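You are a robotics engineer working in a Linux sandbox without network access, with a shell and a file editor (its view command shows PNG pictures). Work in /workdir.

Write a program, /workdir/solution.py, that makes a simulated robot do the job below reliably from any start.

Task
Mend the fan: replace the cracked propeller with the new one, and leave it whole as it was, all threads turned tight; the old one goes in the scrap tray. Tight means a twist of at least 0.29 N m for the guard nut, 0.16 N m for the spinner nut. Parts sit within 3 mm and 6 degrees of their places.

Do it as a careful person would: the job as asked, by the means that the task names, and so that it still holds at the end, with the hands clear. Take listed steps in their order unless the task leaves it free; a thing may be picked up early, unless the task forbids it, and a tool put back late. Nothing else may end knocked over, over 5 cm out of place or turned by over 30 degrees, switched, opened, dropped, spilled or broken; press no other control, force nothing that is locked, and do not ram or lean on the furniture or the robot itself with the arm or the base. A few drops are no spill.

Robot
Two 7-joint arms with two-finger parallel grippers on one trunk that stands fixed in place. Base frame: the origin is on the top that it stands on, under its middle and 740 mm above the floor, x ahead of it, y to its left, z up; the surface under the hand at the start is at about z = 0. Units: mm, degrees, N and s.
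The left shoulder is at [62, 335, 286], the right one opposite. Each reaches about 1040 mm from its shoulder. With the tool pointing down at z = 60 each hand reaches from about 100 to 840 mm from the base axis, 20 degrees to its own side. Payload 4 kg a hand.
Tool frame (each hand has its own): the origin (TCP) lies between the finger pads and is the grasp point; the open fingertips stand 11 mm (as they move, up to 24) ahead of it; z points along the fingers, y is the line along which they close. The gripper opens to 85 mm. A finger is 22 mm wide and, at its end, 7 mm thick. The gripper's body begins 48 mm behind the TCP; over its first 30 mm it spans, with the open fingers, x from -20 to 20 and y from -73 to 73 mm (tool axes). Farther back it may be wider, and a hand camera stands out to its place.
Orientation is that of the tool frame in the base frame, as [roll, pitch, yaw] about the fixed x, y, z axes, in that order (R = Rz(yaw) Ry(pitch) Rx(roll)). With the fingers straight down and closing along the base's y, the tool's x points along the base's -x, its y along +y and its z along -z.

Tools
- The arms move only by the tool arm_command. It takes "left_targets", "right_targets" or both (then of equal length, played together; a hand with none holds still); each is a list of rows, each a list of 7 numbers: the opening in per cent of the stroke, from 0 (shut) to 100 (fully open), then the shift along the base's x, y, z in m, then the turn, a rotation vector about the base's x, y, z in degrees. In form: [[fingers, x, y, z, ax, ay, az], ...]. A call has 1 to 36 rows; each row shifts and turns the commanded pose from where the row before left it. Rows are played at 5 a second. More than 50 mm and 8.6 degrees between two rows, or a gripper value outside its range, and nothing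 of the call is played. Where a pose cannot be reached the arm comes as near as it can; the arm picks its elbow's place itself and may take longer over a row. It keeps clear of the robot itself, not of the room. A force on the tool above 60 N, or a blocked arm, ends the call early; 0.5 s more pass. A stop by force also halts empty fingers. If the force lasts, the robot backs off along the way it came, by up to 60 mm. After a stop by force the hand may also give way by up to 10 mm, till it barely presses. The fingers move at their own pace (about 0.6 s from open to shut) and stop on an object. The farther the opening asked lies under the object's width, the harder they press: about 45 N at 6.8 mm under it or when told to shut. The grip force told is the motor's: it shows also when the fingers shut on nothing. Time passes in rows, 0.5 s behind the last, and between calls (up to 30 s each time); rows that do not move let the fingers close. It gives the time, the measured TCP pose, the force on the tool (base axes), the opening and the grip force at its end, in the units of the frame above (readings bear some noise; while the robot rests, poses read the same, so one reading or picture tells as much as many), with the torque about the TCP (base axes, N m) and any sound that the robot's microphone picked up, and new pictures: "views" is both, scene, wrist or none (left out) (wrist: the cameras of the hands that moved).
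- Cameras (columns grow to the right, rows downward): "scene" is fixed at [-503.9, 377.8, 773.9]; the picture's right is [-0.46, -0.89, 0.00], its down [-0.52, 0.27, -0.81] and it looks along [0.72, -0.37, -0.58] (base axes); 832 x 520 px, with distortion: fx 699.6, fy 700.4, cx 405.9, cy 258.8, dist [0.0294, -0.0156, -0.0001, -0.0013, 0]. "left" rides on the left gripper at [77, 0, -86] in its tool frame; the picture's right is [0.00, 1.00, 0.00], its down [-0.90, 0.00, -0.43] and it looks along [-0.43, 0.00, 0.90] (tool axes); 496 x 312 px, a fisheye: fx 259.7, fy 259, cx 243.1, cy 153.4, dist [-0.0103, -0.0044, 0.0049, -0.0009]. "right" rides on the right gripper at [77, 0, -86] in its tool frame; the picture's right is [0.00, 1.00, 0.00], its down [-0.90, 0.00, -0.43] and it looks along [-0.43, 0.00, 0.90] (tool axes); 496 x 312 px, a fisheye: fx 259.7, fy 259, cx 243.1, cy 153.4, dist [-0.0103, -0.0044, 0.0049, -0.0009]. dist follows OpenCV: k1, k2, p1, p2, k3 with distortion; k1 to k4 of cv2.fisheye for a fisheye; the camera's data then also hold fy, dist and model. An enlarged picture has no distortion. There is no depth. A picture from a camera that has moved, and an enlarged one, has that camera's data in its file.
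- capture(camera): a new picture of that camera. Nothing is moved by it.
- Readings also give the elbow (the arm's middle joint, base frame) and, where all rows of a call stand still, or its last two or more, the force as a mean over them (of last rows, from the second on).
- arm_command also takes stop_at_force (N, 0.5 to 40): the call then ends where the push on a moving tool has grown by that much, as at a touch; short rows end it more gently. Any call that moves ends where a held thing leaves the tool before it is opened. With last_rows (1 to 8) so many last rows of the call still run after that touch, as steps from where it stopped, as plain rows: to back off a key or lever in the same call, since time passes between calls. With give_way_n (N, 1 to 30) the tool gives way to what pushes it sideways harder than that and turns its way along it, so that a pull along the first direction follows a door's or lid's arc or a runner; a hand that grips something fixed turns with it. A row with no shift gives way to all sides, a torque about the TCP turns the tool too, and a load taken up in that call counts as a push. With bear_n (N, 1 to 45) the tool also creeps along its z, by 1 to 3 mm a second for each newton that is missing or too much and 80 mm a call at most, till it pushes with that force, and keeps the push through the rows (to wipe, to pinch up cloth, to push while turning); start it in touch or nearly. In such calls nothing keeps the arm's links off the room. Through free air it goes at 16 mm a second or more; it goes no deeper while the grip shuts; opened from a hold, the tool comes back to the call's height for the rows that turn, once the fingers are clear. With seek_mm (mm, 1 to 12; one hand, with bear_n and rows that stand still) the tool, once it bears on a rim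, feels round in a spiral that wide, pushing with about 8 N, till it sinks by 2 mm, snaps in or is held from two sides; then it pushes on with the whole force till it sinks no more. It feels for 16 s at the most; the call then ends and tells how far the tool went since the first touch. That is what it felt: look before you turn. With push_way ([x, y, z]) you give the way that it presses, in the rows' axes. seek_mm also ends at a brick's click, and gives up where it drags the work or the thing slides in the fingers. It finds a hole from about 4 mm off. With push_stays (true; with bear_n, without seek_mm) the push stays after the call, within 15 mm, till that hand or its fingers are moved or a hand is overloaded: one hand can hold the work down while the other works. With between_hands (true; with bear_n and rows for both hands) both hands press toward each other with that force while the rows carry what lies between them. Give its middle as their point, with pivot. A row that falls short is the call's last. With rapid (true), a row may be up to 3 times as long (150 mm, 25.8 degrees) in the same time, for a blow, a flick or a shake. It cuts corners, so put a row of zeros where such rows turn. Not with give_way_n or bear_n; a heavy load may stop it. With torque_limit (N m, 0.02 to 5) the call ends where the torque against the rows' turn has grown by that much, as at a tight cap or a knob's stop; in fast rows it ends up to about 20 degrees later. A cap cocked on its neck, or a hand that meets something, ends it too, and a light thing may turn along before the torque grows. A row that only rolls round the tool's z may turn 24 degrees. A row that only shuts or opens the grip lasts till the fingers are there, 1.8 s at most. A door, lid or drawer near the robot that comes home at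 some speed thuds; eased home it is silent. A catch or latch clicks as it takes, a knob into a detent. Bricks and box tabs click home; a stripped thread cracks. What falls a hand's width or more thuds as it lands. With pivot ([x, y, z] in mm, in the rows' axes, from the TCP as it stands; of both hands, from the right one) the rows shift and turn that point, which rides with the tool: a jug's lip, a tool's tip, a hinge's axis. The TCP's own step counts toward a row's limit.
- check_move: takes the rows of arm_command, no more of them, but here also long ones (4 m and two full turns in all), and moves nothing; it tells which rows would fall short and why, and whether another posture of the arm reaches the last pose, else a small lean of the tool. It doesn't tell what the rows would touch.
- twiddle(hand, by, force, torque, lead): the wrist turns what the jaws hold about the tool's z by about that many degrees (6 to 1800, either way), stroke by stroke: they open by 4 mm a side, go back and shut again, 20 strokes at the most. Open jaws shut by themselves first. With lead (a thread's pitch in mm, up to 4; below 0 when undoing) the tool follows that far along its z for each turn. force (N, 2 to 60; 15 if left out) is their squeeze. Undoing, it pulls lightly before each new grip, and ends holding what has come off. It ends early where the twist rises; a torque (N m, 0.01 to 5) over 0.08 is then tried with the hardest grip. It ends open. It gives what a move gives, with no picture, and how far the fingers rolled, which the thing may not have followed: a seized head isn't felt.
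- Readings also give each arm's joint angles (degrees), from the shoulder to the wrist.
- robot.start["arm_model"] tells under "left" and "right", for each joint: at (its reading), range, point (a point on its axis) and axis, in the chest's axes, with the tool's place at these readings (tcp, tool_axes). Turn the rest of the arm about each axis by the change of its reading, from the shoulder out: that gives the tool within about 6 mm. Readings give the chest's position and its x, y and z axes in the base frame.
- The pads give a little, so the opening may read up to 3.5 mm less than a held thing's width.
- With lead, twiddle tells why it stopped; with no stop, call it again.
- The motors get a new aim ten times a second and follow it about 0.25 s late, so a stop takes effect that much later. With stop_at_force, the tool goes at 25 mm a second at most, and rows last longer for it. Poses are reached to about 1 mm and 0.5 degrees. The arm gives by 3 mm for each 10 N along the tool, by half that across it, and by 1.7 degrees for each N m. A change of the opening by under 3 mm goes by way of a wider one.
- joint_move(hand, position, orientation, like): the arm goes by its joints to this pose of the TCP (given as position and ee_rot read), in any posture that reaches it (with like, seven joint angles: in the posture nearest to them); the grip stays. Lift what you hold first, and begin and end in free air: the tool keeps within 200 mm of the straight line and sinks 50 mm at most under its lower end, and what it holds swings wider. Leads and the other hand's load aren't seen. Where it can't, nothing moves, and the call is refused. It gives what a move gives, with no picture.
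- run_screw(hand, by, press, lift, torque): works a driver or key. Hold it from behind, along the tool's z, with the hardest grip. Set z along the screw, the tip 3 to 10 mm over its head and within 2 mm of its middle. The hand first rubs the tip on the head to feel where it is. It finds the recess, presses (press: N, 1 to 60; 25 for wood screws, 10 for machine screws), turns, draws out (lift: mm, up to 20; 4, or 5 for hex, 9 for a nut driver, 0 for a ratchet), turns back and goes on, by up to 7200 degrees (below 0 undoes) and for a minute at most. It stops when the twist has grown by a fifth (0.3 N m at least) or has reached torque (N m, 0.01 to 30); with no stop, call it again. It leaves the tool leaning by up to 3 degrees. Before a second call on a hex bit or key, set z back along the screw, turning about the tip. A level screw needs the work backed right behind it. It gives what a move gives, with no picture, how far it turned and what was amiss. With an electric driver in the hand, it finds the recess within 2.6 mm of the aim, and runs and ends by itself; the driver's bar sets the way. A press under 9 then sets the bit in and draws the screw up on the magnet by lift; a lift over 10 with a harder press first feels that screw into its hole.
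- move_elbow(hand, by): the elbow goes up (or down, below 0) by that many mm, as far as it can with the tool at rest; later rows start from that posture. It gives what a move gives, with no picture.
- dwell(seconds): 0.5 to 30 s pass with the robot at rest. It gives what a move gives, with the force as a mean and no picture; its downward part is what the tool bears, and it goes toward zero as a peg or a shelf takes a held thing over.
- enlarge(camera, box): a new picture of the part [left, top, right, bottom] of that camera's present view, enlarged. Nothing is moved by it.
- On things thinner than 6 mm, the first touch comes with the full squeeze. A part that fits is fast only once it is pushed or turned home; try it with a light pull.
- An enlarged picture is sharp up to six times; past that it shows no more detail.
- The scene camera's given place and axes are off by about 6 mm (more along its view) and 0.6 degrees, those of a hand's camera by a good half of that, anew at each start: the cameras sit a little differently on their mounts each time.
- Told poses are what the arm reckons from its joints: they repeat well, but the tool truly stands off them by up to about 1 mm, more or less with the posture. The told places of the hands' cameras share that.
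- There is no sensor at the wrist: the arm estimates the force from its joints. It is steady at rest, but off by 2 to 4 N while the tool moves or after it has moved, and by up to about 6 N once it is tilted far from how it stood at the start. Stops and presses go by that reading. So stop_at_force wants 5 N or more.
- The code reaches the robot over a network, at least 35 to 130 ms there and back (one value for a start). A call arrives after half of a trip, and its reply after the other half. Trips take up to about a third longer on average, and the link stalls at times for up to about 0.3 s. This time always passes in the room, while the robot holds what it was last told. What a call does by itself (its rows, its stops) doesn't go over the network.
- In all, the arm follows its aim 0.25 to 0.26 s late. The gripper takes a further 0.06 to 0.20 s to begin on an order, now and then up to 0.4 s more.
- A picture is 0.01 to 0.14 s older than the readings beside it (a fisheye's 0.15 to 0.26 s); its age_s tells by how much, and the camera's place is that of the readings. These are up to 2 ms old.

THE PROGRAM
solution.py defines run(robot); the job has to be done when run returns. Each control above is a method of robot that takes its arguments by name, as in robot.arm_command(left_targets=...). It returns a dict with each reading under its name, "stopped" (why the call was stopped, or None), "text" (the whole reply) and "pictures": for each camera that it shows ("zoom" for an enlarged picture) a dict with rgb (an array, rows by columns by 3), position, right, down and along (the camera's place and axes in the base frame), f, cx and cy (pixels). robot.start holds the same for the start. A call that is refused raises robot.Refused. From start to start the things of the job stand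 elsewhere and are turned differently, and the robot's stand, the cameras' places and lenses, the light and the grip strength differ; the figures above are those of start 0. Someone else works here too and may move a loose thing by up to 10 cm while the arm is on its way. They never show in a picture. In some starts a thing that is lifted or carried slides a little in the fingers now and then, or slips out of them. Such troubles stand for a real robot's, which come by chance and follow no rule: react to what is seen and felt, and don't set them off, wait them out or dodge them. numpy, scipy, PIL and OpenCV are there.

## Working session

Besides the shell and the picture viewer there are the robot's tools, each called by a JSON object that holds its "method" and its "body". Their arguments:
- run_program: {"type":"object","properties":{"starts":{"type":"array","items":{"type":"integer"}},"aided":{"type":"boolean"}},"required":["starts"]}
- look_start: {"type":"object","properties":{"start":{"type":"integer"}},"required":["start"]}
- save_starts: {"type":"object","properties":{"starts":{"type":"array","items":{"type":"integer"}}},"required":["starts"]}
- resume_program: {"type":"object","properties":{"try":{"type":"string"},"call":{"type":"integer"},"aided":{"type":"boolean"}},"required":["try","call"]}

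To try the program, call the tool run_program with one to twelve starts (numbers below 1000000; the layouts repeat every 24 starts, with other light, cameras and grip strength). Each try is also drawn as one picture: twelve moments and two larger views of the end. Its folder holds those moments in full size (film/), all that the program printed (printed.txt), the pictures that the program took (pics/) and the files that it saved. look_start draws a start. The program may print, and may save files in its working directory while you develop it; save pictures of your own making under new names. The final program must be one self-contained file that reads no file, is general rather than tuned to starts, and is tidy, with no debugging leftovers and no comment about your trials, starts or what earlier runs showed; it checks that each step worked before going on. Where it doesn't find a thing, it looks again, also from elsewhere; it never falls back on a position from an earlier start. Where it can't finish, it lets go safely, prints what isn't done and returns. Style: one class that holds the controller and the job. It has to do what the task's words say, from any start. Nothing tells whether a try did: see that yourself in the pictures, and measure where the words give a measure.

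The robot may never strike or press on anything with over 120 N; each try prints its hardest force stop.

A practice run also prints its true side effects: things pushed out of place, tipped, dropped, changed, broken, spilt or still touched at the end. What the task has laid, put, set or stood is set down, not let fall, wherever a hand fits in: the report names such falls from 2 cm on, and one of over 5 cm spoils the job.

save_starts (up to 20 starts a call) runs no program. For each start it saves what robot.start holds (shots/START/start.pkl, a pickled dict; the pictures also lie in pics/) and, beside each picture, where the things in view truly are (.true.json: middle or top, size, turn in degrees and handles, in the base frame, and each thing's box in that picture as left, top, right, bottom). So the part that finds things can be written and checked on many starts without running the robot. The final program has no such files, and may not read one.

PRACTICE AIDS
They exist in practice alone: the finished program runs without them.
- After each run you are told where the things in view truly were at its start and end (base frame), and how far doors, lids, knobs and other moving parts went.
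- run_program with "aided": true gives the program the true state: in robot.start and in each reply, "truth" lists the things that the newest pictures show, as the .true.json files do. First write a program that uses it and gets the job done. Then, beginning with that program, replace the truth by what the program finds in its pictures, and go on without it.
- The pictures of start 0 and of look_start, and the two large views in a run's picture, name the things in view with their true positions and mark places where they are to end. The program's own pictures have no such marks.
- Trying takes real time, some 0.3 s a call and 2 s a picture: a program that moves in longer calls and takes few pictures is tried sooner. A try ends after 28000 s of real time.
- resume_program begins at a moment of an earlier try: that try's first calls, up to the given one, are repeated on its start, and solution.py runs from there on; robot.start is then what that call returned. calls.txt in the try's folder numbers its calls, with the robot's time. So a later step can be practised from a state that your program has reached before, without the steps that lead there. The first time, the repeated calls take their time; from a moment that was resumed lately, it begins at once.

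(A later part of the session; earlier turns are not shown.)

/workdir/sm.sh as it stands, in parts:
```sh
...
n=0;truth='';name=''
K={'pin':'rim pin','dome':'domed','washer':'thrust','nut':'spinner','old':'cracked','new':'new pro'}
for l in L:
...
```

{"method": "run_program", "body": {"starts": [50,55,61,70,33,67,28,71], "aided": true}}

```text
start 50: the program ran to its end; ended at 1486 s after 725 calls; force stops 0; side effects: none; picture: runs/026_start50/film.png
truly, at the start (base frame, mm): lower wire guard middle [160.0, 50.0, 90.0], turned -90.0 degrees; new propeller middle [18.0, -166.0, 13.0], turned -14.0 degrees; thrust washer middle [160.0, 50.0, 123.0], turned -90.0 degrees; domed wire guard middle [160.0, 50.0, 137.0], turned -90.0 degrees; guard nut middle [160.0, 50.0, 79.0], turned -90.0 degrees; spinner nut middle [160.0, 50.0, 135.0], turned -90.0 degrees; rim pin middle [232.0, -22.0, 111.0], turned -90.0 degrees; rim pin middle [232.0, 122.0, 111.0], turned -90.0 degrees; rim pin middle [88.0, 122.0, 111.0], turned -90.0 degrees; rim pin middle [88.0, -22.0, 111.0], turned -90.0 degrees; cracked propeller middle [157.0, 45.0, 107.0], turned -90.0 degrees; scrap top [244.0, -281.0, 4.0], turned -66.0 degrees; torch middle [530.0, -450.0, 22.0], turned -65.0 degrees; leaflet middle [438.0, 297.0, 133.0], turned -82.0 degrees; scrap tray middle [244.0, -281.0, 15.0], turned -66.0 degrees
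truly, at the end (base frame, mm): lower wire guard middle [160.0, 50.0, 90.0], turned -90.0 degrees; new propeller middle [165.0, 51.0, 107.0], turned 39.0 degrees; thrust washer middle [160.0, 50.0, 123.0], turned -87.0 degrees; domed wire guard middle [471.0, -92.0, 33.0], turned -65.0 degrees; guard nut middle [160.0, 50.0, 79.0], turned -99.0 degrees; spinner nut middle [201.0, 47.0, 84.0], turned -44.0 degrees; rim pin middle [334.0, -10.0, 14.0], turned 79.0 degrees; rim pin middle [259.0, 187.0, 14.0], turned -52.0 degrees; rim pin middle [220.0, 225.0, 14.0], turned -151.0 degrees; rim pin middle [321.0, -74.0, 14.0], turned -106.0 degrees; cracked propeller middle [240.0, -288.0, 17.0], turned -95.0 degrees; scrap top [244.0, -281.0, 4.0], turned -66.0 degrees; leaflet middle [438.0, 297.0, 133.0], turned -82.0 degrees; scrap tray middle [244.0, -281.0, 15.0], turned -66.0 degrees
take the spinner nut off: the spinner nut slipped from the fingers
put the new propeller on: the new propeller slipped from the fingers
recover the new propeller: the fingers did not shut on the new propeller
put the spinner nut on: the spinner nut slipped from the fingers
recover the spinner nut: the spinner nut is not in sight
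put the spinner nut on: the spinner nut does not stand where it did
tighten the spinner nut: the fingers did not shut on the spinner nut
tighten the spinner nut: the fingers did not shut on the spinner nut
tighten the spinner nut: the fingers did not shut on the spinner nut
tighten the spinner nut: the fingers did not shut on the spinner nut
tighten the spinner nut: the fingers did not shut on the spinner nut
tighten the spinner nut: the fingers did not shut on the spinner nut
Not done: tighten the spinner nut and what follows. Not on the fan: dome, pin 1, pin 2, pin 3, pin 4.
calls 725 pics 110 t 1486.3 dev drops 3

start 55: the program ran to its end; ended at 1153 s after 454 calls; force stops 0; side effects: none; picture: runs/026_start55/film.png
truly, at the start (base frame, mm): lower wire guard middle [160.0, -150.0, 90.0], turned -90.0 degrees; new propeller middle [46.0, -524.0, 13.0], turned 136.0 degrees; domed wire guard middle [160.0, -150.0, 137.0], turned -90.0 degrees; guard nut middle [160.0, -150.0, 79.0], turned -90.0 degrees; spinner nut middle [160.0, -150.0, 135.0], turned -90.0 degrees; rim pin middle [232.0, -222.0, 111.0], turned -90.0 degrees; rim pin middle [232.0, -78.0, 111.0], turned -90.0 degrees; rim pin middle [88.0, -78.0, 111.0], turned -90.0 degrees; rim pin middle [88.0, -222.0, 111.0], turned -90.0 degrees; cracked propeller middle [157.0, -155.0, 107.0], turned -90.0 degrees; scrap top [261.0, -354.0, 4.0], turned -93.0 degrees; leaflet middle [472.0, 61.0, 133.0], turned -78.0 degrees
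truly, at the end (base frame, mm): lower wire guard middle [160.0, -150.0, 90.0], turned -90.0 degrees; new propeller middle [161.0, -155.0, 107.0], turned -51.0 degrees; domed wire guard middle [160.0, -150.0, 137.0], turned -90.0 degrees; guard nut middle [160.0, -150.0, 79.0], turned -99.0 degrees; spinner nut middle [160.0, -150.0, 135.0], turned -23.0 degrees; rim pin middle [331.0, -160.0, 14.0], turned -91.0 degrees; rim pin middle [274.0, 24.0, 6.0], turned -100.0 degrees; rim pin middle [221.0, 21.0, 14.0], turned -2.0 degrees; rim pin middle [150.0, 31.0, 14.0], turned -88.0 degrees; cracked propeller middle [255.0, -352.0, 17.0], turned -158.0 degrees; scrap top [261.0, -354.0, 4.0], turned -93.0 degrees; scrap tray middle [261.0, -354.0, 15.0], turned -93.0 degrees
take the pin 1 off: the pin 1 slipped from the fingers
put the new propeller on: the new propeller does not stand where it did
put the washer on: the washer slipped from the fingers
put the spinner nut on: the spinner nut does not stand where it did
put the pin 1 on: the pin 1 does not stand where it did
recover the pin 1: it found no way there; nothing moved
recover the pin 1: it found no way there; nothing moved
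recover the pin 1: it found no way there; nothing moved
recover the pin 1: it found no way there; nothing moved
recover the pin 1: it found no way there; nothing moved
recover the pin 1: it found no way there; nothing moved
clear the hands: it found no way there; nothing moved
Not done: recover the pin 1 and what follows. Not on the fan: pin 1, pin 2, pin 3, pin 4.
calls 454 pics 60 t 1152.8 dev drops 2

start 61: the program ran to its end; ended at 328 s after 199 calls; force stops 0; side effects: none; picture: runs/026_start61/film.png
truly, at the start (base frame, mm): lower wire guard middle [160.0, -150.0, 90.0], turned -90.0 degrees; new propeller middle [-12.0, -175.0, 13.0], turned -122.0 degrees; domed wire guard middle [160.0, -150.0, 137.0], turned -90.0 degrees; guard nut middle [160.0, -150.0, 79.0], turned -90.0 degrees; spinner nut middle [160.0, -150.0, 135.0], turned -90.0 degrees; rim pin middle [232.0, -222.0, 111.0], turned -90.0 degrees; rim pin middle [232.0, -78.0, 111.0], turned -90.0 degrees; rim pin middle [88.0, -78.0, 111.0], turned -90.0 degrees; rim pin middle [88.0, -222.0, 111.0], turned -90.0 degrees; cracked propeller middle [157.0, -155.0, 107.0], turned -90.0 degrees; scrap top [238.0, -338.0, 4.0], turned -82.0 degrees; leaflet middle [455.0, 185.0, 133.0], turned -101.0 degrees
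truly, at the end (base frame, mm): lower wire guard middle [160.0, -150.0, 90.0], turned -90.0 degrees; new propeller middle [-12.0, -175.0, 13.0], turned -122.0 degrees; domed wire guard middle [508.0, -196.0, 33.0], turned -119.0 degrees; guard nut middle [160.0, -150.0, 79.0], turned -90.0 degrees; spinner nut middle [160.0, -150.0, 135.0], turned -90.0 degrees; rim pin middle [341.0, -156.0, 14.0], turned -75.0 degrees; rim pin middle [236.0, 89.0, 14.0], turned -54.0 degrees; rim pin middle [215.0, 25.0, 14.0], turned 12.0 degrees; rim pin middle [147.0, 35.0, 14.0], turned -89.0 degrees; cracked propeller middle [157.0, -155.0, 107.0], turned -90.0 degrees; scrap top [238.0, -338.0, 4.0], turned -82.0 degrees; leaflet middle [455.0, 185.0, 133.0], turned -101.0 degrees; scrap tray middle [238.0, -338.0, 15.0], turned -82.0 degrees
take the dome off: the dome slipped from the fingers
recover the dome: the fingers did not shut on the dome
recover the dome: the fingers did not shut on the dome
recover the dome: the fingers did not shut on the dome
recover the dome: the fingers did not shut on the dome
recover the dome: the fingers did not shut on the dome
recover the dome: the fingers did not shut on the dome
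Not done: recover the dome and what follows. Not on the fan: new propeller, dome, pin 1, pin 2, pin 3, pin 4.
calls 199 pics 37 t 328.0 dev drops 1

start 70: the program ran to its end; ended at 1014 s after 450 calls; force stops 0; side effects: fa old was dropped, not set down; picture: runs/026_start70/film.png
truly, at the start (base frame, mm): lower wire guard middle [160.0, 150.0, 90.0], turned -90.0 degrees; new propeller middle [83.0, -177.0, 13.0], turned 106.0 degrees; thrust washer middle [160.0, 150.0, 123.0], turned -90.0 degrees; domed wire guard middle [160.0, 150.0, 137.0], turned -90.0 degrees; guard nut middle [160.0, 150.0, 79.0], turned -90.0 degrees; spinner nut middle [160.0, 150.0, 135.0], turned -90.0 degrees; rim pin middle [232.0, 78.0, 111.0], turned -90.0 degrees; rim pin middle [232.0, 222.0, 111.0], turned -90.0 degrees; rim pin middle [88.0, 222.0, 111.0], turned -90.0 degrees; rim pin middle [88.0, 78.0, 111.0], turned -90.0 degrees; cracked propeller middle [157.0, 145.0, 107.0], turned -90.0 degrees; scrap top [313.0, -155.0, 4.0], turned -105.0 degrees; scrap tray middle [313.0, -155.0, 15.0], turned -105.0 degrees; leaflet middle [393.0, 248.0, 133.0], turned -82.0 degrees
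truly, at the end (base frame, mm): lower wire guard middle [160.0, 150.0, 90.0], turned -90.0 degrees; new propeller middle [83.0, -177.0, 13.0], turned 106.0 degrees; thrust washer middle [312.0, -420.0, 3.0], turned -158.0 degrees; domed wire guard middle [175.0, 571.0, 33.0], turned 35.0 degrees; guard nut middle [160.0, 150.0, 79.0], turned -90.0 degrees; spinner nut middle [334.0, -237.0, 13.0], turned 130.0 degrees; rim pin middle [487.0, -80.0, 14.0], turned 106.0 degrees; rim pin middle [346.0, -356.0, 14.0], turned 175.0 degrees; rim pin middle [521.0, -168.0, 14.0], turned 34.0 degrees; rim pin middle [521.0, -105.0, 14.0], turned 146.0 degrees; cracked propeller middle [319.0, -164.0, 17.0], turned -133.0 degrees; scrap top [313.0, -155.0, 4.0], turned -105.0 degrees; leaflet middle [393.0, 248.0, 133.0], turned -82.0 degrees
take the spinner nut off: the spinner nut slipped from the fingers
recover the spinner nut: the spinner nut is not in sight
take the old propeller off: the old propeller slipped from the fingers
recover the spinner nut: the spinner nut is not in sight
recover the spinner nut: the spinner nut is not in sight
recover the spinner nut: the spinner nut is not in sight
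recover the spinner nut: the spinner nut is not in sight
recover the spinner nut: the spinner nut is not in sight
Not done: recover the spinner nut and what follows. Not on the fan: new propeller, washer, spinner nut, dome, pin 1, pin 2, pin 3, pin 4.
calls 450 pics 144 t 1014.4 dev drops 2

start 33: the program ran to its end; ended at 2318 s after 1107 calls; force stops 0; side effects: none; picture: runs/026_start33/film.png
truly, at the start (base frame, mm): lower wire guard middle [160.0, -50.0, 90.0], turned -90.0 degrees; new propeller middle [-16.0, -164.0, 13.0], turned 5.0 degrees; thrust washer middle [160.0, -50.0, 123.0], turned -90.0 degrees; domed wire guard middle [160.0, -50.0, 137.0], turned -90.0 degrees; guard nut middle [160.0, -50.0, 79.0], turned -90.0 degrees; spinner nut middle [160.0, -50.0, 135.0], turned -90.0 degrees; rim pin middle [232.0, -122.0, 111.0], turned -90.0 degrees; rim pin middle [232.0, 22.0, 111.0], turned -90.0 degrees; rim pin middle [88.0, 22.0, 111.0], turned -90.0 degrees; rim pin middle [88.0, -122.0, 111.0], turned -90.0 degrees; cracked propeller middle [157.0, -55.0, 107.0], turned -90.0 degrees; scrap top [309.0, -333.0, 4.0], turned -118.0 degrees; leaflet middle [475.0, 64.0, 133.0], turned -99.0 degrees; scrap tray middle [309.0, -333.0, 15.0], turned -118.0 degrees; torch middle [530.0, -550.0, 22.0], turned -65.0 degrees
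truly, at the end (base frame, mm): 
put the new propeller on: the new propeller slipped from the fingers
recover the new propeller: the fingers did not shut on the new propeller
put the spinner nut on: the spinner nut slipped from the fingers
recover the spinner nut: the spinner nut is not in sight
recover the spinner nut: the fingers did not shut on the spinner nut
put the spinner nut on: the spinner nut is no longer between the fingers
recover the spinner nut: the spinner nut is not in sight
put the spinner nut on: the spinner nut does not go into its place
put the spinner nut on: the spinner nut is no longer between the fingers
recover the spinner nut: the spinner nut is not in sight
put the spinner nut on: the spinner nut is no longer between the fingers
recover the spinner nut: the spinner nut is not in sight
put the new propeller on: the new propeller does not stand where it did
put the spinner nut on: the spinner nut does not go into its place
Not done: put the spinner nut on and what follows. Not on the fan: spinner nut, dome, pin 1, pin 2, pin 3, pin 4.
calls 1107 pics 184 t 2318.4 dev drops 2

start 67: the program ran to its end; ended at 558 s after 220 calls; force stops 0; side effects: fa old is still touched; picture: runs/026_start67/film.png
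truly, at the start (base frame, mm): lower wire guard middle [160.0, -150.0, 90.0], turned -90.0 degrees; new propeller middle [138.0, -557.0, 13.0], turned -80.0 degrees; domed wire guard middle [160.0, -150.0, 137.0], turned -90.0 degrees; guard nut middle [160.0, -150.0, 79.0], turned -90.0 degrees; spinner nut middle [160.0, -150.0, 135.0], turned -90.0 degrees; rim pin middle [232.0, -222.0, 111.0], turned -90.0 degrees; rim pin middle [232.0, -78.0, 111.0], turned -90.0 degrees; rim pin middle [88.0, -78.0, 111.0], turned -90.0 degrees; rim pin middle [88.0, -222.0, 111.0], turned -90.0 degrees; cracked propeller middle [157.0, -155.0, 107.0], turned -90.0 degrees; scrap top [241.0, -321.0, 4.0], turned -70.0 degrees; leaflet middle [399.0, 194.0, 133.0], turned -90.0 degrees
truly, at the end (base frame, mm): lower wire guard middle [160.0, -150.0, 90.0], turned -90.0 degrees; new propeller middle [138.0, -557.0, 13.0], turned -80.0 degrees; thrust washer middle [442.0, -126.0, 3.0], turned -104.0 degrees; domed wire guard middle [336.0, -690.0, 33.0], turned 157.0 degrees; guard nut middle [160.0, -150.0, 79.0], turned -90.0 degrees; spinner nut middle [263.0, -58.0, 9.0], turned 16.0 degrees; rim pin middle [391.0, -177.0, 14.0], turned -102.0 degrees; rim pin middle [410.0, -130.0, 6.0], turned 43.0 degrees; rim pin middle [190.0, 85.0, 14.0], turned 163.0 degrees; rim pin middle [150.0, 29.0, 14.0], turned -88.0 degrees; cracked propeller middle [336.0, 326.0, 414.0], turned -98.0 degrees; scrap top [241.0, -321.0, 4.0], turned -70.0 degrees; leaflet middle [399.0, 194.0, 133.0], turned -90.0 degrees
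take the spinner nut off: the spinner nut slipped from the fingers
take the old propeller off: the old propeller slipped from the fingers
recover the old propeller: the fingers did not shut on the old propeller
recover the old propeller: there is no place for the old propeller
set the old propeller down: there is no place for the old propeller
set the old propeller down: there is no place for the old propeller
set the old propeller down: there is no place for the old propeller
set the old propeller down: there is no place for the old propeller
set the old propeller down: there is no place for the old propeller
set the old propeller down: there is no place for the old propeller
let go: there is no place for the old propeller
Not done: set the old propeller down and what follows. Not on the fan: new propeller, washer, spinner nut, dome, pin 1, pin 2, pin 3, pin 4.
calls 220 pics 35 t 558.0 dev drops 2

start 28: the program ran to its end; ended at 1167 s after 547 calls; force stops 0; side effects: none; picture: runs/026_start28/film.png
truly, at the start (base frame, mm): lower wire guard middle [160.0, 50.0, 90.0], turned -90.0 degrees; new propeller middle [50.0, -190.0, 13.0], turned 102.0 degrees; domed wire guard middle [160.0, 50.0, 137.0], turned -90.0 degrees; guard nut middle [160.0, 50.0, 79.0], turned -90.0 degrees; spinner nut middle [160.0, 50.0, 135.0], turned -90.0 degrees; rim pin middle [232.0, -22.0, 111.0], turned -90.0 degrees; rim pin middle [232.0, 122.0, 111.0], turned -90.0 degrees; rim pin middle [88.0, 122.0, 111.0], turned -90.0 degrees; rim pin middle [88.0, -22.0, 111.0], turned -90.0 degrees; cracked propeller middle [157.0, 45.0, 107.0], turned -90.0 degrees; scrap top [287.0, -172.0, 4.0], turned -61.0 degrees; leaflet middle [492.0, 298.0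, 133.0], turned -92.0 degrees; scrap tray middle [287.0, -172.0, 15.0], turned -61.0 degrees
truly, at the end (base frame, mm): lower wire guard middle [160.0, 50.0, 90.0], turned -90.0 degrees; new propeller middle [513.0, -44.0, 13.0], turned 97.0 degrees; thrust washer middle [300.0, 136.0, 3.0], turned -66.0 degrees; domed wire guard middle [230.0, 535.0, 33.0], turned 31.0 degrees; guard nut middle [160.0, 50.0, 79.0], turned -113.0 degrees; spinner nut middle [170.0, 9.0, 84.0], turned 93.0 degrees; rim pin middle [331.0, 25.0, 14.0], turned 113.0 degrees; rim pin middle [285.0, 256.0, 14.0], turned -66.0 degrees; rim pin middle [285.0, 187.0, 14.0], turned -143.0 degrees; rim pin middle [225.0, 222.0, 14.0], turned -61.0 degrees; cracked propeller middle [278.0, -175.0, 17.0], turned -127.0 degrees; scrap top [287.0, -172.0, 4.0], turned -61.0 degrees; leaflet middle [492.0, 298.0, 133.0], turned -92.0 degrees
take the dome off: the dome slipped from the fingers
take the spinner nut off: the spinner nut slipped from the fingers
recover the spinner nut: the spinner nut is not in sight
take the washer off: the washer slipped from the fingers
put the spinner nut on: the spinner nut slipped from the fingers
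recover the spinner nut: the fingers did not shut on the spinner nut
recover the spinner nut: the spinner nut is not in sight
recover the spinner nut: the fingers did not shut on the spinner nut
recover the spinner nut: the fingers did not shut on the spinner nut
recover the spinner nut: the spinner nut is not in sight
Not done: recover the spinner nut and what follows. Not on the fan: new propeller, washer, spinner nut, dome, pin 1, pin 2, pin 3, pin 4.
calls 547 pics 126 t 1167.4 dev drops 3

start 71: the program ran to its end; ended at 480 s after 256 calls; force stops 0; side effects: none; picture: runs/026_start71/film.png
truly, at the start (base frame, mm): lower wire guard middle [160.0, 50.0, 90.0], turned -90.0 degrees; new propeller middle [16.0, -168.0, 13.0], turned 19.0 degrees; domed wire guard middle [160.0, 50.0, 137.0], turned -90.0 degrees; guard nut middle [160.0, 50.0, 79.0], turned -90.0 degrees; spinner nut middle [160.0, 50.0, 135.0], turned -90.0 degrees; rim pin middle [232.0, -22.0, 111.0], turned -90.0 degrees; rim pin middle [232.0, 122.0, 111.0], turned -90.0 degrees; rim pin middle [88.0, 122.0, 111.0], turned -90.0 degrees; rim pin middle [88.0, -22.0, 111.0], turned -90.0 degrees; cracked propeller middle [157.0, 45.0, 107.0], turned -90.0 degrees; scrap top [237.0, -134.0, 4.0], turned -80.0 degrees; leaflet middle [473.0, 213.0, 133.0], turned -96.0 degrees; scrap tray middle [237.0, -134.0, 15.0], turned -80.0 degrees
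truly, at the end (base frame, mm): lower wire guard middle [160.0, 50.0, 90.0], turned -90.0 degrees; new propeller middle [16.0, -168.0, 13.0], turned 19.0 degrees; domed wire guard middle [160.0, 50.0, 137.0], turned -90.0 degrees; guard nut middle [160.0, 50.0, 79.0], turned -90.0 degrees; spinner nut middle [160.0, 50.0, 135.0], turned -90.0 degrees; rim pin middle [232.0, -22.0, 111.0], turned -90.0 degrees; rim pin middle [232.0, 122.0, 112.0], turned -81.0 degrees; rim pin middle [88.0, 122.0, 111.0], turned -90.0 degrees; rim pin middle [250.0, 79.0, 8.0], turned 155.0 degrees; cracked propeller middle [157.0, 45.0, 107.0], turned -90.0 degrees; scrap top [237.0, -134.0, 4.0], turned -80.0 degrees
take the pin 4 off: the pin 4 slipped from the fingers
recover the pin 4: no hand can reach the pin 4
recover the pin 4: the fingers did not shut on the pin 4
recover the pin 4: no hand can reach the pin 4
recover the pin 4: the fingers did not shut on the pin 4
recover the pin 4: the pin 4 is not in sight
recover the pin 4: the pin 4 is not in sight
Not done: recover the pin 4 and what follows. Not on the fan: new propeller, pin 4.
calls 256 pics 90 t 479.9 dev drops 1
```

```bash
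cd /workdir && for s in 50 55; do echo "#### $s"; ./sm.sh 026_start$s | cut -c1-240; done
```

```text
#### 50
== find the tray and the new propeller call 29
== take the pin 4 off call 29
   put pin 4 [320.61 -74.3 ] bias [0.38 0.19 0.  ] astray set()
== take the pin 3 off call 46
   put pin 3 [220.17 225.38] bias [0.14 0.25 0.  ] astray set()
== take the pin 2 off call 64
   put pin 2 [259.68 185.87] bias [-0.99  0.26  0.  ] astray set()
== take the pin 1 off call 81
   put pin 1 [334.69  -9.3 ] bias [ 1.2  -0.22 -0.  ] astray set()
== take the dome off call 99
   put dome [471.47 -91.77] bias [-0.16 -0.   -0.  ] astray set()
== take the spinner nut off call 118
##### dev drop of spinner nut row 8
!!!!! the spinner nut slipped from the fingers
== recover the spinner nut call 135
   located spinner nut ('right', ([196.78, 158.45,   4.85])) | true ['[334, -10, 14] 79 t0', '[259, 187, 14] -52 t0', '[220, 225, 14] -151 t0', '[321, -74, 14] -106 t0']
== take the washer off call 141
   put washer [245.38 281.16] bias [-0.29  0.24  0.  ] astray set()
== take the old propeller off call 156
   put old propeller [ 243.46 -283.49] bias [0.75 0.39 0.  ] astray set()
== scrap the old propeller call 176
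== tighten the guard nut call 182
== put the new propeller on call 190
##### dev drop of new propeller row 8
!!!!! the new propeller slipped from the fingers
== recover the new propeller call 203
   located new propeller ('right', ([182.93,  24.67, 141.21])) | true ['[179, 9, 101] 47 t20']
    214 l fetch>grip  p [183.3, 24.3, 169.6] r [-179.8, 0.2, -48.3] w 0.0 q [51, 15, -21, 119, 8, 48, -28]  
    215 l fetch>grip  p [183.3, 24.3, 169.5] r [-179.8, 0.2, -48.3] w 59.9 q [51, 15, -21, 119, 8, 48, -28]  
!!!!! the fingers did not shut on the new propeller
== recover the new propeller call 217
   located new propeller ('right', ([173.59,   3.16,  95.75])) | true ['[179, 9, 101] 47 t20']
    229 l fetch>grip  p [174.3, 3.7, 124.4] r [179.9, 0.1, -48.7] w 33.1 q [55, 22, -20, 120, 11, 39, -33]  
   put new propeller [175.23 570.53] bias None astray {'new propeller'}
== recover the new propeller call 239
   located new propeller ('left', ([175.3 , 564.82,  11.3 ])) | true ['[170, 569, 13] 166 t0']
== put the new propeller on call 245
== put the washer on call 260
== put the spinner nut on call 277
##### dev drop of spinner nut row 3
!!!!! the spinner nut slipped from the fingers
== recover the spinner nut call 289
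   located spinner nut None | true ['[334, -10, 14] 79 t0', '[259, 187, 14] -52 t0', '[220, 225, 14] -151 t0', '[321, -74, 14] -106 t0']
!!!!! the spinner nut is not in sight
== take the washer off call 351
   put washer [244.66 280.51] bias [-0.03  0.13  0.  ] astray {'spinner nut'}
== take the new propeller off call 368
   put new propeller [ 380.11 -514.87] bias [ 2.07 -0.57 -0.  ] astray {'spinner nut'}
== recover the spinner nut call 385
   located spinner nut ('right', ([194.04,  36.61,  90.74])) | true ['[334, -10, 14] 79 t0', '[259, 187, 14] -52 t0', '[220, 225, 14] -151 t0', '[321, -74, 14] -106 t0']
    397 l fetch>grip  p [194.6, 36.5, 110.5] r [179.9, -0.2, -20.4] w 19.3 q [30, 29, -48, 124, 33, 40, -80]  
   put spinner nut [210.34 550.37] bias None astray {'spinner nut'}
== recover the spinner nut call 407
   located spinner nut ('left', ([218.26, 554.42,  16.72])) | true ['[334, -10, 14] 79 t0', '[259, 187, 14] -52 t0', '[220, 225, 14] -151 t0', '[321, -74, 14] -106 t0']
    418 l fetch>grip  p [226.5, 562.0, 35.3] r [-179.9, 30.2, 39.8] w 18.7 q [-52, 45, -3, 108, 8, 57, 2]  
   put spinner nut [295.26 625.33] bias None astray {'spinner nut'}
== recover the spinner nut call 427
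   located spinner nut ('left', ([294.8 , 621.4 ,  17.14])) | true ['[334, -10, 14] 79 t0', '[259, 187, 14] -52 t0', '[220, 225, 14] -151 t0', '[321, -74, 14] -106 t0']
    438 l fetch>grip  p [285.8, 621.7, 35.4] r [179.7, 30.2, 171.2] w 18.4 q [-106, 48, -40, 130, -14, 8, -80]  
   put spinner nut [115.4  615.14] bias None astray {'spinner nut'}
== recover the spinner nut call 447
   located spinner nut ('left', ([113.02, 610.56,  16.  ])) | true ['[334, -10, 14] 79 t0', '[259, 187, 14] -52 t0', '[220, 225, 14] -151 t0', '[321, -74, 14] -106 t0']
    458 l fetch>grip  p [123.0, 610.9, 33.8] r [-179.9, 29.9, 4.3] w 18.4 q [-63, 42, -12, 122, 43, 47, 10]  
   put spinner nut [200.4  639.61] bias None astray {'spinner nut'}
== recover the spinner nut call 467
   located spinner nut ('left', ([200.65, 640.07,   9.71])) | true ['[334, -10, 14] 79 t0', '[259, 187, 14] -52 t0', '[220, 225, 14] -151 t0', '[321, -74, 14] -106 t0']
    480 l fetch>grip  p [210.0, 641.7, 26.3] r [180.0, 30.1, 5.8] w 18.0 q [-69, 53, -34, 106, 48, 67, 0]  
   put spinner nut [370.55 655.18] bias None astray {'spinner nut'}
== recover the spinner nut call 489
   located spinner nut ('left', ([362.98, 654.49,  11.01])) | true ['[334, -10, 14] 79 t0', '[259, 187, 14] -52 t0', '[220, 225, 14] -151 t0', '[321, -74, 14] -106 t0']
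== put the new propeller on call 495
== put the washer on call 512
== put the spinner nut on call 526
!!!!! the spinner nut does not stand where it did
== recover the spinner nut call 531
   located spinner nut ('left', ([363.53, 654.67,  15.12])) | true ['[334, -10, 14] 79 t0', '[259, 187, 14] -52 t0', '[220, 225, 14] -151 t0', '[321, -74, 14] -106 t0']
    541 l fetch>grip  p [363.6, 654.8, 34.9] r [-180.0, -0.1, 16.9] w 18.4 q [-45, 40, 3, 107, -4, 33, 34]  
   put spinner nut [310.5  674.57] bias None astray {'spinner nut'}
== recover the spinner nut call 551
   located spinner nut ('left', ([311.45, 675.35,  18.83])) | true ['[334, -10, 14] 79 t0', '[259, 187, 14] -52 t0', '[220, 225, 14] -151 t0', '[321, -74, 14] -106 t0']
    562 l fetch>grip  p [311.8, 675.5, 38.6] r [-179.9, 0.3, -36.2] w 18.4 q [-54, 38, 0, 110, 1, 32, 89]  
   put spinner nut [249.57 674.98] bias None astray {'spinner nut'}
== recover the spinner nut call 572
   located spinner nut ('left', ([249.44, 674.85,  16.53])) | true ['[334, -10, 14] 79 t0', '[259, 187, 14] -52 t0', '[220, 225, 14] -151 t0', '[321, -74, 14] -106 t0']
    583 l fetch>grip  p [249.5, 674.5, 36.4] r [-180.0, -0.1, -43.7] w 18.4 q [-60, 36, 1, 116, -2, 28, 107]  
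   put spinner nut [139.95 670.92] bias None astray {'spinner nut'}
== recover the spinner nut call 593
   located spinner nut ('left', ([140.75, 671.56,  16.23])) | true ['[334, -10, 14] 79 t0', '[259, 187, 14] -52 t0', '[220, 225, 14] -151 t0', '[321, -74, 14] -106 t0']
    605 l fetch>grip  p [149.1, 663.8, 35.7] r [179.9, 30.2, -43.6] w 18.4 q [-29, 41, 26, 134, 65, 15, 29]  
   put spinner nut [170.63 590.22] bias None astray {'spinner nut'}
== recover the spinner nut call 614
   located spinner nut ('left', ([170.4 , 586.68,  20.11])) | true ['[334, -10, 14] 79 t0', '[259, 187, 14] -52 t0', '[220, 225, 14] -151 t0', '[321, -74, 14] -106 t0']
    625 l fetch>grip  p [170.5, 586.4, 39.7] r [-179.9, -0.2, 66.6] w 29.5 q [-45, 31, 29, 138, -46, 20, 48]  
   put spinner nut [286.03 554.76] bias None astray {'spinner nut'}
== recover the spinner nut call 634
   located spinner nut ('left', ([285.09, 554.31,  15.92])) | true ['[334, -10, 14] 79 t0', '[259, 187, 14] -52 t0', '[220, 225, 14] -151 t0', '[321, -74, 14] -106 t0']
    645 l fetch>grip  p [277.0, 559.5, 33.3] r [180.0, 30.1, 150.1] w 18.7 q [-69, 39, 8, 132, -65, 38, -12]  
   put spinner nut [244.9  600.01] bias None astray {'spinner nut'}
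== recover the spinner nut call 654
   located spinner nut ('left', ([239.94, 599.7 ,   7.51])) | true ['[334, -10, 14] 79 t0', '[259, 187, 14] -52 t0', '[220, 225, 14] -151 t0', '[321, -74, 14] -106 t0']
== put the spinner nut on call 660
== tighten the spinner nut call 678
!!!!! the fingers did not shut on the spinner nut
== tighten the spinner nut call 686
!!!!! the fingers did not shut on the spinner nut
== tighten the spinner nut call 693
!!!!! the fingers did not shut on the spinner nut
== tighten the spinner nut call 700
!!!!! the fingers did not shut on the spinner nut
== tighten the spinner nut call 709
!!!!! the fingers did not shut on the spinner nut
== tighten the spinner nut call 716
!!!!! the fingers did not shut on the spinner nut
== clear the hands call 723
== clear the hands call 723
#### 55
== find the tray and the new propeller call 29
== take the pin 4 off call 29
   put pin 4 [ 330.79 -160.18] bias [0.11 0.44 0.  ] astray set()
== take the pin 3 off call 49
   put pin 3 [149.77  30.91] bias [-0.52 -0.52  0.11] astray set()
== take the pin 2 off call 67
   put pin 2 [220.06  19.71] bias [-1.53 -0.4  -0.  ] astray set()
== take the pin 1 off call 85
##### dev drop of pin 1 row 9
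!!!!! the pin 1 slipped from the fingers
== recover the pin 1 call 98
   located pin 1 ('right', ([243.09,  26.35,   8.21])) | true ['[331, -160, 14] -91 t0', '[243, 27, 14] 121 t180', '[221, 21, 14] -2 t0', '[150, 31, 14] -88 t0']
    110 r fetch>grip  p [242.6, 26.7, 24.9] r [179.9, -0.3, 17.8] w 15.6 q [55, 39, -11, 115, 16, 27, -60]  
   put pin 1 [236.36 130.77] bias None astray {'pin 1'}
== recover the pin 1 call 120
   located pin 1 ('right', ([236.27, 130.37,   3.95])) | true ['[331, -160, 14] -91 t0', '[236, 132, 14] 172 t180', '[221, 21, 14] -2 t0', '[150, 31, 14] -88 t0']
    131 r fetch>grip  p [235.1, 140.4, 26.6] r [180.0, 30.0, 99.2] w 15.6 q [66, 67, -25, 59, 31, 89, 7]  
   put pin 1 [175.36  89.66] bias None astray {'pin 1'}
== recover the pin 1 call 140
   located pin 1 ('right', ([194.  ,  71.22,   7.51])) | true ['[331, -160, 14] -91 t0', '[197, 68, 6] -130 t70', '[221, 21, 14] -2 t0', '[150, 31, 14] -88 t0']
    154 l take_by_shank>grip  p [207.4, 56.0, 24.2] r [-179.9, 0.0, -48.9] w 5.5 q [54, 34, -10, 132, 20, 16, -33]  
    162 r stand_up>grip  p [379.2, -28.8, 378.4] r [-134.9, -0.1, -0.3] w 17.9 q [8, 5, -7, 106, -48, 65, 4]  
   put pin 1 [294.86 -29.69] bias [ 0.21 -0.39  0.12] astray set()
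== take the dome off call 173
   put dome [320.19 399.49] bias [-1.98  0.92  0.  ] astray set()
== take the spinner nut off call 192
   put spinner nut [115.55  69.85] bias [-0.1   0.46  0.  ] astray set()
== take the washer off call 217
   put washer [305.34  19.36] bias [1.34 0.57 0.  ] astray set()
== take the old propeller off call 234
   put old propeller [ 260.39 -353.  ] bias [ 1.21 -0.65 -0.17] astray set()
== scrap the old propeller call 254
== tighten the guard nut call 259
== put the new propeller on call 268
!!!!! the new propeller does not stand where it did
== recover the new propeller call 273
   located new propeller ('right', ([  47.56, -527.86,   12.12])) | true ['[46, -524, 13] 136 t0']
    285 r fetch>grip  p [46.3, -535.1, 39.6] r [180.0, 19.7, -106.6] w 29.6 q [-72, 37, 35, 134, -33, 41, 29]  
   put new propeller [ 355.97 -696.13] bias None astray {'new propeller'}
== recover the new propeller call 296
   located new propeller ('right', ([ 350.19, -690.08,    7.54])) | true ['[346, -689, 13] -163 t0']
== put the new propeller on call 302
== put the washer on call 318
##### dev drop of washer row 2
!!!!! the washer slipped from the fingers
== recover the washer call 331
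   located washer ('left', ([278.33, -21.87,   2.85])) | true ['[278, -21, 3] -54 t0']
== put the washer on call 337
== put the spinner nut on call 352
!!!!! the spinner nut does not stand where it did
== recover the spinner nut call 356
   located spinner nut ('right', ([56.32, 94.14,  8.49])) | true ['[331, -160, 14] -91 t0', '[342, -32, 14] 63 t180', '[221, 21, 14] -2 t0', '[150, 31, 14] -88 t0']
== put the spinner nut on call 363
== tighten the spinner nut call 377
== put the dome on call 399
== put the pin 1 on call 414
!!!!! the pin 1 does not stand where it did
== recover the pin 1 call 418
   located pin 1 ('right', ([341.86, -32.99,   7.12])) | true ['[331, -160, 14] -91 t0', '[342, -32, 14] 63 t180', '[221, 21, 14] -2 t0', '[150, 31, 14] -88 t0']
    430 r fetch>grip  p [333.2, -24.1, 27.3] r [-179.5, 29.4, 137.1] w 15.6 q [66, 46, -3, 108, 42, 47, 34]  
   put pin 1 [305.6  20.4] bias None astray {'pin 1'}
== recover the pin 1 call 439
    442 it found no way there; nothing moved ['locate', 'look_out', 'fly', 'rest']
!!!!! it found no way there; nothing moved
== recover the pin 1 call 442
    444 it found no way there; nothing moved ['locate', 'look_out', 'fly', 'rest']
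!!!!! it found no way there; nothing moved
== recover the pin 1 call 444
    446 it found no way there; nothing moved ['locate', 'look_out', 'fly', 'rest']
!!!!! it found no way there; nothing moved
== recover the pin 1 call 446
    448 it found no way there; nothing moved ['locate', 'look_out', 'fly', 'rest']
!!!!! it found no way there; nothing moved
== recover the pin 1 call 448
    450 it found no way there; nothing moved ['locate', 'look_out', 'fly', 'rest']
!!!!! it found no way there; nothing moved
== recover the pin 1 call 450
    452 it found no way there; nothing moved ['locate', 'look_out', 'fly', 'rest']
!!!!! it found no way there; nothing moved
== clear the hands call 452
== clear the hands call 452
    454 it found no way there; nothing moved ['_run_module_as_main', '_run_code', 'logged', 'rest']
!!!!! it found no way there; nothing moved
```

```bash
cd /workdir && sed -i "s/K={'pin':'rim pin','dome':'domed','washer':'thrust','nut':'spinner',/K={'nut':'spinner','pin':'rim pin','dome':'domed','washer':'thrust',/" sm.sh && ./sm.sh 026_start50 280 680 | grep -E "located" | cut -c23-150; for s in 61 70 67 ; do echo "#### $s"; ./sm.sh 026_start$s 95| cut -c1-200; done
```

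```text
 None | true ['[194, 37, 89] -172 t95']
 ('right', ([194.04,  36.61,  90.74])) | true ['[194, 37, 89] -172 t95']
 ('left', ([218.26, 554.42,  16.72])) | true ['[217, 556, 14] -117 t87']
 ('left', ([294.8 , 621.4 ,  17.14])) | true ['[295, 623, 14] -175 t90']
 ('left', ([113.02, 610.56,  16.  ])) | true ['[114, 613, 14] -175 t90']
 ('left', ([200.65, 640.07,   9.71])) | true ['[203, 640, 14] 6 t90']
 ('left', ([362.98, 654.49,  11.01])) | true ['[364, 654, 14] 23 t87']
 ('left', ([363.53, 654.67,  15.12])) | true ['[364, 654, 14] 23 t87']
 ('left', ([311.45, 675.35,  18.83])) | true ['[312, 675, 14] -29 t87']
 ('left', ([249.44, 674.85,  16.53])) | true ['[250, 675, 14] -40 t89']
 ('left', ([140.75, 671.56,  16.23])) | true ['[140, 672, 14] -43 t90']
 ('left', ([170.4 , 586.68,  20.11])) | true ['[169, 588, 14] 0 t87']
 ('left', ([285.09, 554.31,  15.92])) | true ['[286, 556, 14] -21 t87']
 ('left', ([239.94, 599.7 ,   7.51])) | true ['[241, 601, 14] 175 t90']
#### 61
   put pin 1 [235.64  89.79] bias [-0.47 -0.23 -0.  ] astray set()
== take the dome off call 101
##### dev drop of dome row 11
!!!!! the dome slipped from the fingers
== recover the dome call 115
   located dome ('right', ([ 508.3 , -201.31,   77.08])) | true ['[508, -196, 33] -119 t0']
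    126 r fetch>grip  p [508.5, -200.5, 96.7] r [179.9, 0.1, -8.8] w 0.0 q [11, 36, -7, 99, 6, 46, -30]  
    127 r fetch>grip  p [508.6, -200.5, 96.7] r [179.9, 0.1, -8.8] w 78.1 q [11, 36, -7, 99, 6, 46, -30]  
!!!!! the fingers did not shut on the dome
== recover the dome call 129
   located dome ('right', ([ 508.28, -204.05,   89.2 ])) | true ['[508, -196, 33] -119 t0']
    140 r fetch>grip  p [508.1, -203.8, 108.8] r [180.0, 0.2, 15.9] w 0.0 q [8, 35, -11, 98, 9, 47, -7]  
    141 r fetch>grip  p [508.1, -203.8, 108.8] r [179.9, 0.2, 15.9] w 78.1 q [8, 35, -11, 98, 9, 47, -7]  
!!!!! the fingers did not shut on the dome
== recover the dome call 143
   located dome ('right', ([ 509.99, -207.16,  102.25])) | true ['[508, -196, 33] -119 t0']
    153 r fetch>grip  p [509.1, -207.1, 122.0] r [-179.8, -0.1, 145.5] w 0.0 q [-9, 40, -39, 97, 30, 54, 104]  
    154 r fetch>grip  p [509.1, -207.1, 121.9] r [-179.8, -0.1, 145.5] w 78.1 q [-9, 40, -39, 97, 30, 54, 104]  
!!!!! the fingers did not shut on the dome
== recover the dome call 156
   located dome ('right', ([ 510.37, -208.53,  104.44])) | true ['[508, -196, 33] -119 t0']
    166 r fetch>grip  p [510.4, -208.8, 124.2] r [-179.9, 0.3, 80.2] w 0.0 q [3, 35, -19, 97, 14, 51, 53]  
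    167 r fetch>grip  p [510.5, -208.9, 124.2] r [-179.9, 0.3, 80.2] w 78.5 q [3, 35, -19, 97, 14, 51, 53]  
!!!!! the fingers did not shut on the dome
== recover the dome call 169
   located dome ('right', ([ 509.88, -202.88,   78.74])) | true ['[508, -196, 33] -119 t0']
    180 r fetch>grip  p [510.2, -202.7, 98.4] r [-179.8, -0.1, 46.5] w 0.0 q [9, 36, -10, 99, 8, 46, 24]  
    181 r fetch>grip  p [510.2, -202.7, 98.3] r [-179.8, 0.0, 46.5] w 78.1 q [9, 36, -10, 99, 8, 46, 24]  
!!!!! the fingers did not shut on the dome
== recover the dome call 183
   located dome ('right', ([ 508.79, -205.06,   90.65])) | true ['[508, -196, 33] -119 t0']
    194 r fetch>grip  p [509.3, -205.1, 110.4] r [179.9, 0.0, -63.9] w 0.0 q [23, 34, 11, 99, -8, 48, -72]  
    195 r fetch>grip  p [509.3, -205.1, 110.3] r [179.9, 0.0, -63.9] w 78.1 q [23, 34, 11, 99, -8, 48, -72]  
!!!!! the fingers did not shut on the dome
== clear the hands call 197
== clear the hands call 197
#### 70
   put pin 1 [485.68 -79.49] bias [-1.01 -0.07 -0.  ] astray set()
== take the dome off call 99
   put dome [175.25 570.9 ] bias [-0.61  1.08  0.  ] astray set()
== take the spinner nut off call 119
##### dev drop of spinner nut row 19
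!!!!! the spinner nut slipped from the fingers
== recover the spinner nut call 136
   located spinner nut None | true ['[322, -234, 13] 119 t0']
!!!!! the spinner nut is not in sight
== take the washer off call 180
   put washer [ 311.21 -420.  ] bias [ 1.37 -0.42 -0.  ] astray {'spinner nut'}
== take the old propeller off call 196
##### dev drop of old propeller row 11
!!!!! the old propeller slipped from the fingers
== recover the old propeller call 210
   located old propeller ('right', ([ 323.66, -162.23,   14.34])) | true ['[319, -164, 17] -133 t0']
== recover the spinner nut call 216
   located spinner nut None | true ['[334, -237, 13] 130 t0']
!!!!! the spinner nut is not in sight
== recover the spinner nut call 262
   located spinner nut None | true ['[334, -237, 13] 130 t0']
!!!!! the spinner nut is not in sight
== recover the spinner nut call 309
   located spinner nut None | true ['[334, -237, 13] 130 t0']
!!!!! the spinner nut is not in sight
== recover the spinner nut call 356
   located spinner nut None | true ['[334, -237, 13] 130 t0']
!!!!! the spinner nut is not in sight
== recover the spinner nut call 403
   located spinner nut None | true ['[334, -237, 13] 130 t0']
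!!!!! the spinner nut is not in sight
== clear the hands call 449
== clear the hands call 450
#### 67
   put pin 1 [ 390.32 -175.63] bias [-0.15  0.35  0.  ] astray set()
== take the dome off call 103
   put dome [ 335.6 -689.5] bias [-0.03 -0.86 -0.  ] astray set()
== take the spinner nut off call 122
##### dev drop of spinner nut row 9
!!!!! the spinner nut slipped from the fingers
== recover the spinner nut call 142
   located spinner nut ('right', ([264.06, -57.45,   7.08])) | true ['[263, -58, 9] 16 t0']
== take the washer off call 149
   put washer [ 440.22 -125.1 ] bias [0.98 2.04 0.  ] astray set()
== take the old propeller off call 167
##### dev drop of old propeller row 4
!!!!! the old propeller slipped from the fingers
== recover the old propeller call 182
   located old propeller ('right', ([ 222.12, -217.73,  132.89])) | true ['[205, -209, 115] -125 t19']
    197 r fetch>grip  p [222.0, -217.5, 161.3] r [179.9, -0.1, -47.4] w 0.0 q [-17, 0, -50, 139, 0, 42, -80]  
    198 r fetch>grip  p [222.0, -217.5, 161.2] r [179.9, -0.1, -47.4] w 59.5 q [-17, 0, -50, 139, 0, 42, -80]  
!!!!! the fingers did not shut on the old propeller
== recover the old propeller call 200
   located old propeller ('left', ([ 210.98, -210.08,  105.75])) | true ['[205, -209, 115] -125 t19']
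    216 l fetch>grip  p [211.0, -213.1, 140.8] r [179.4, -0.4, -24.8] w 38.4 q [69, 43, -10, 76, 8, 62, -55]  
!!!!! there is no place for the old propeller
== set the old propeller down call 218
!!!!! there is no place for the old propeller
== set the old propeller down call 218
!!!!! there is no place for the old propeller
== set the old propeller down call 218
!!!!! there is no place for the old propeller
== set the old propeller down call 218
!!!!! there is no place for the old propeller
== set the old propeller down call 218
!!!!! there is no place for the old propeller
== set the old propeller down call 218
!!!!! there is no place for the old propeller
== let go call 218
!!!!! there is no place for the old propeller
== clear the hands call 218
== clear the hands call 220
```

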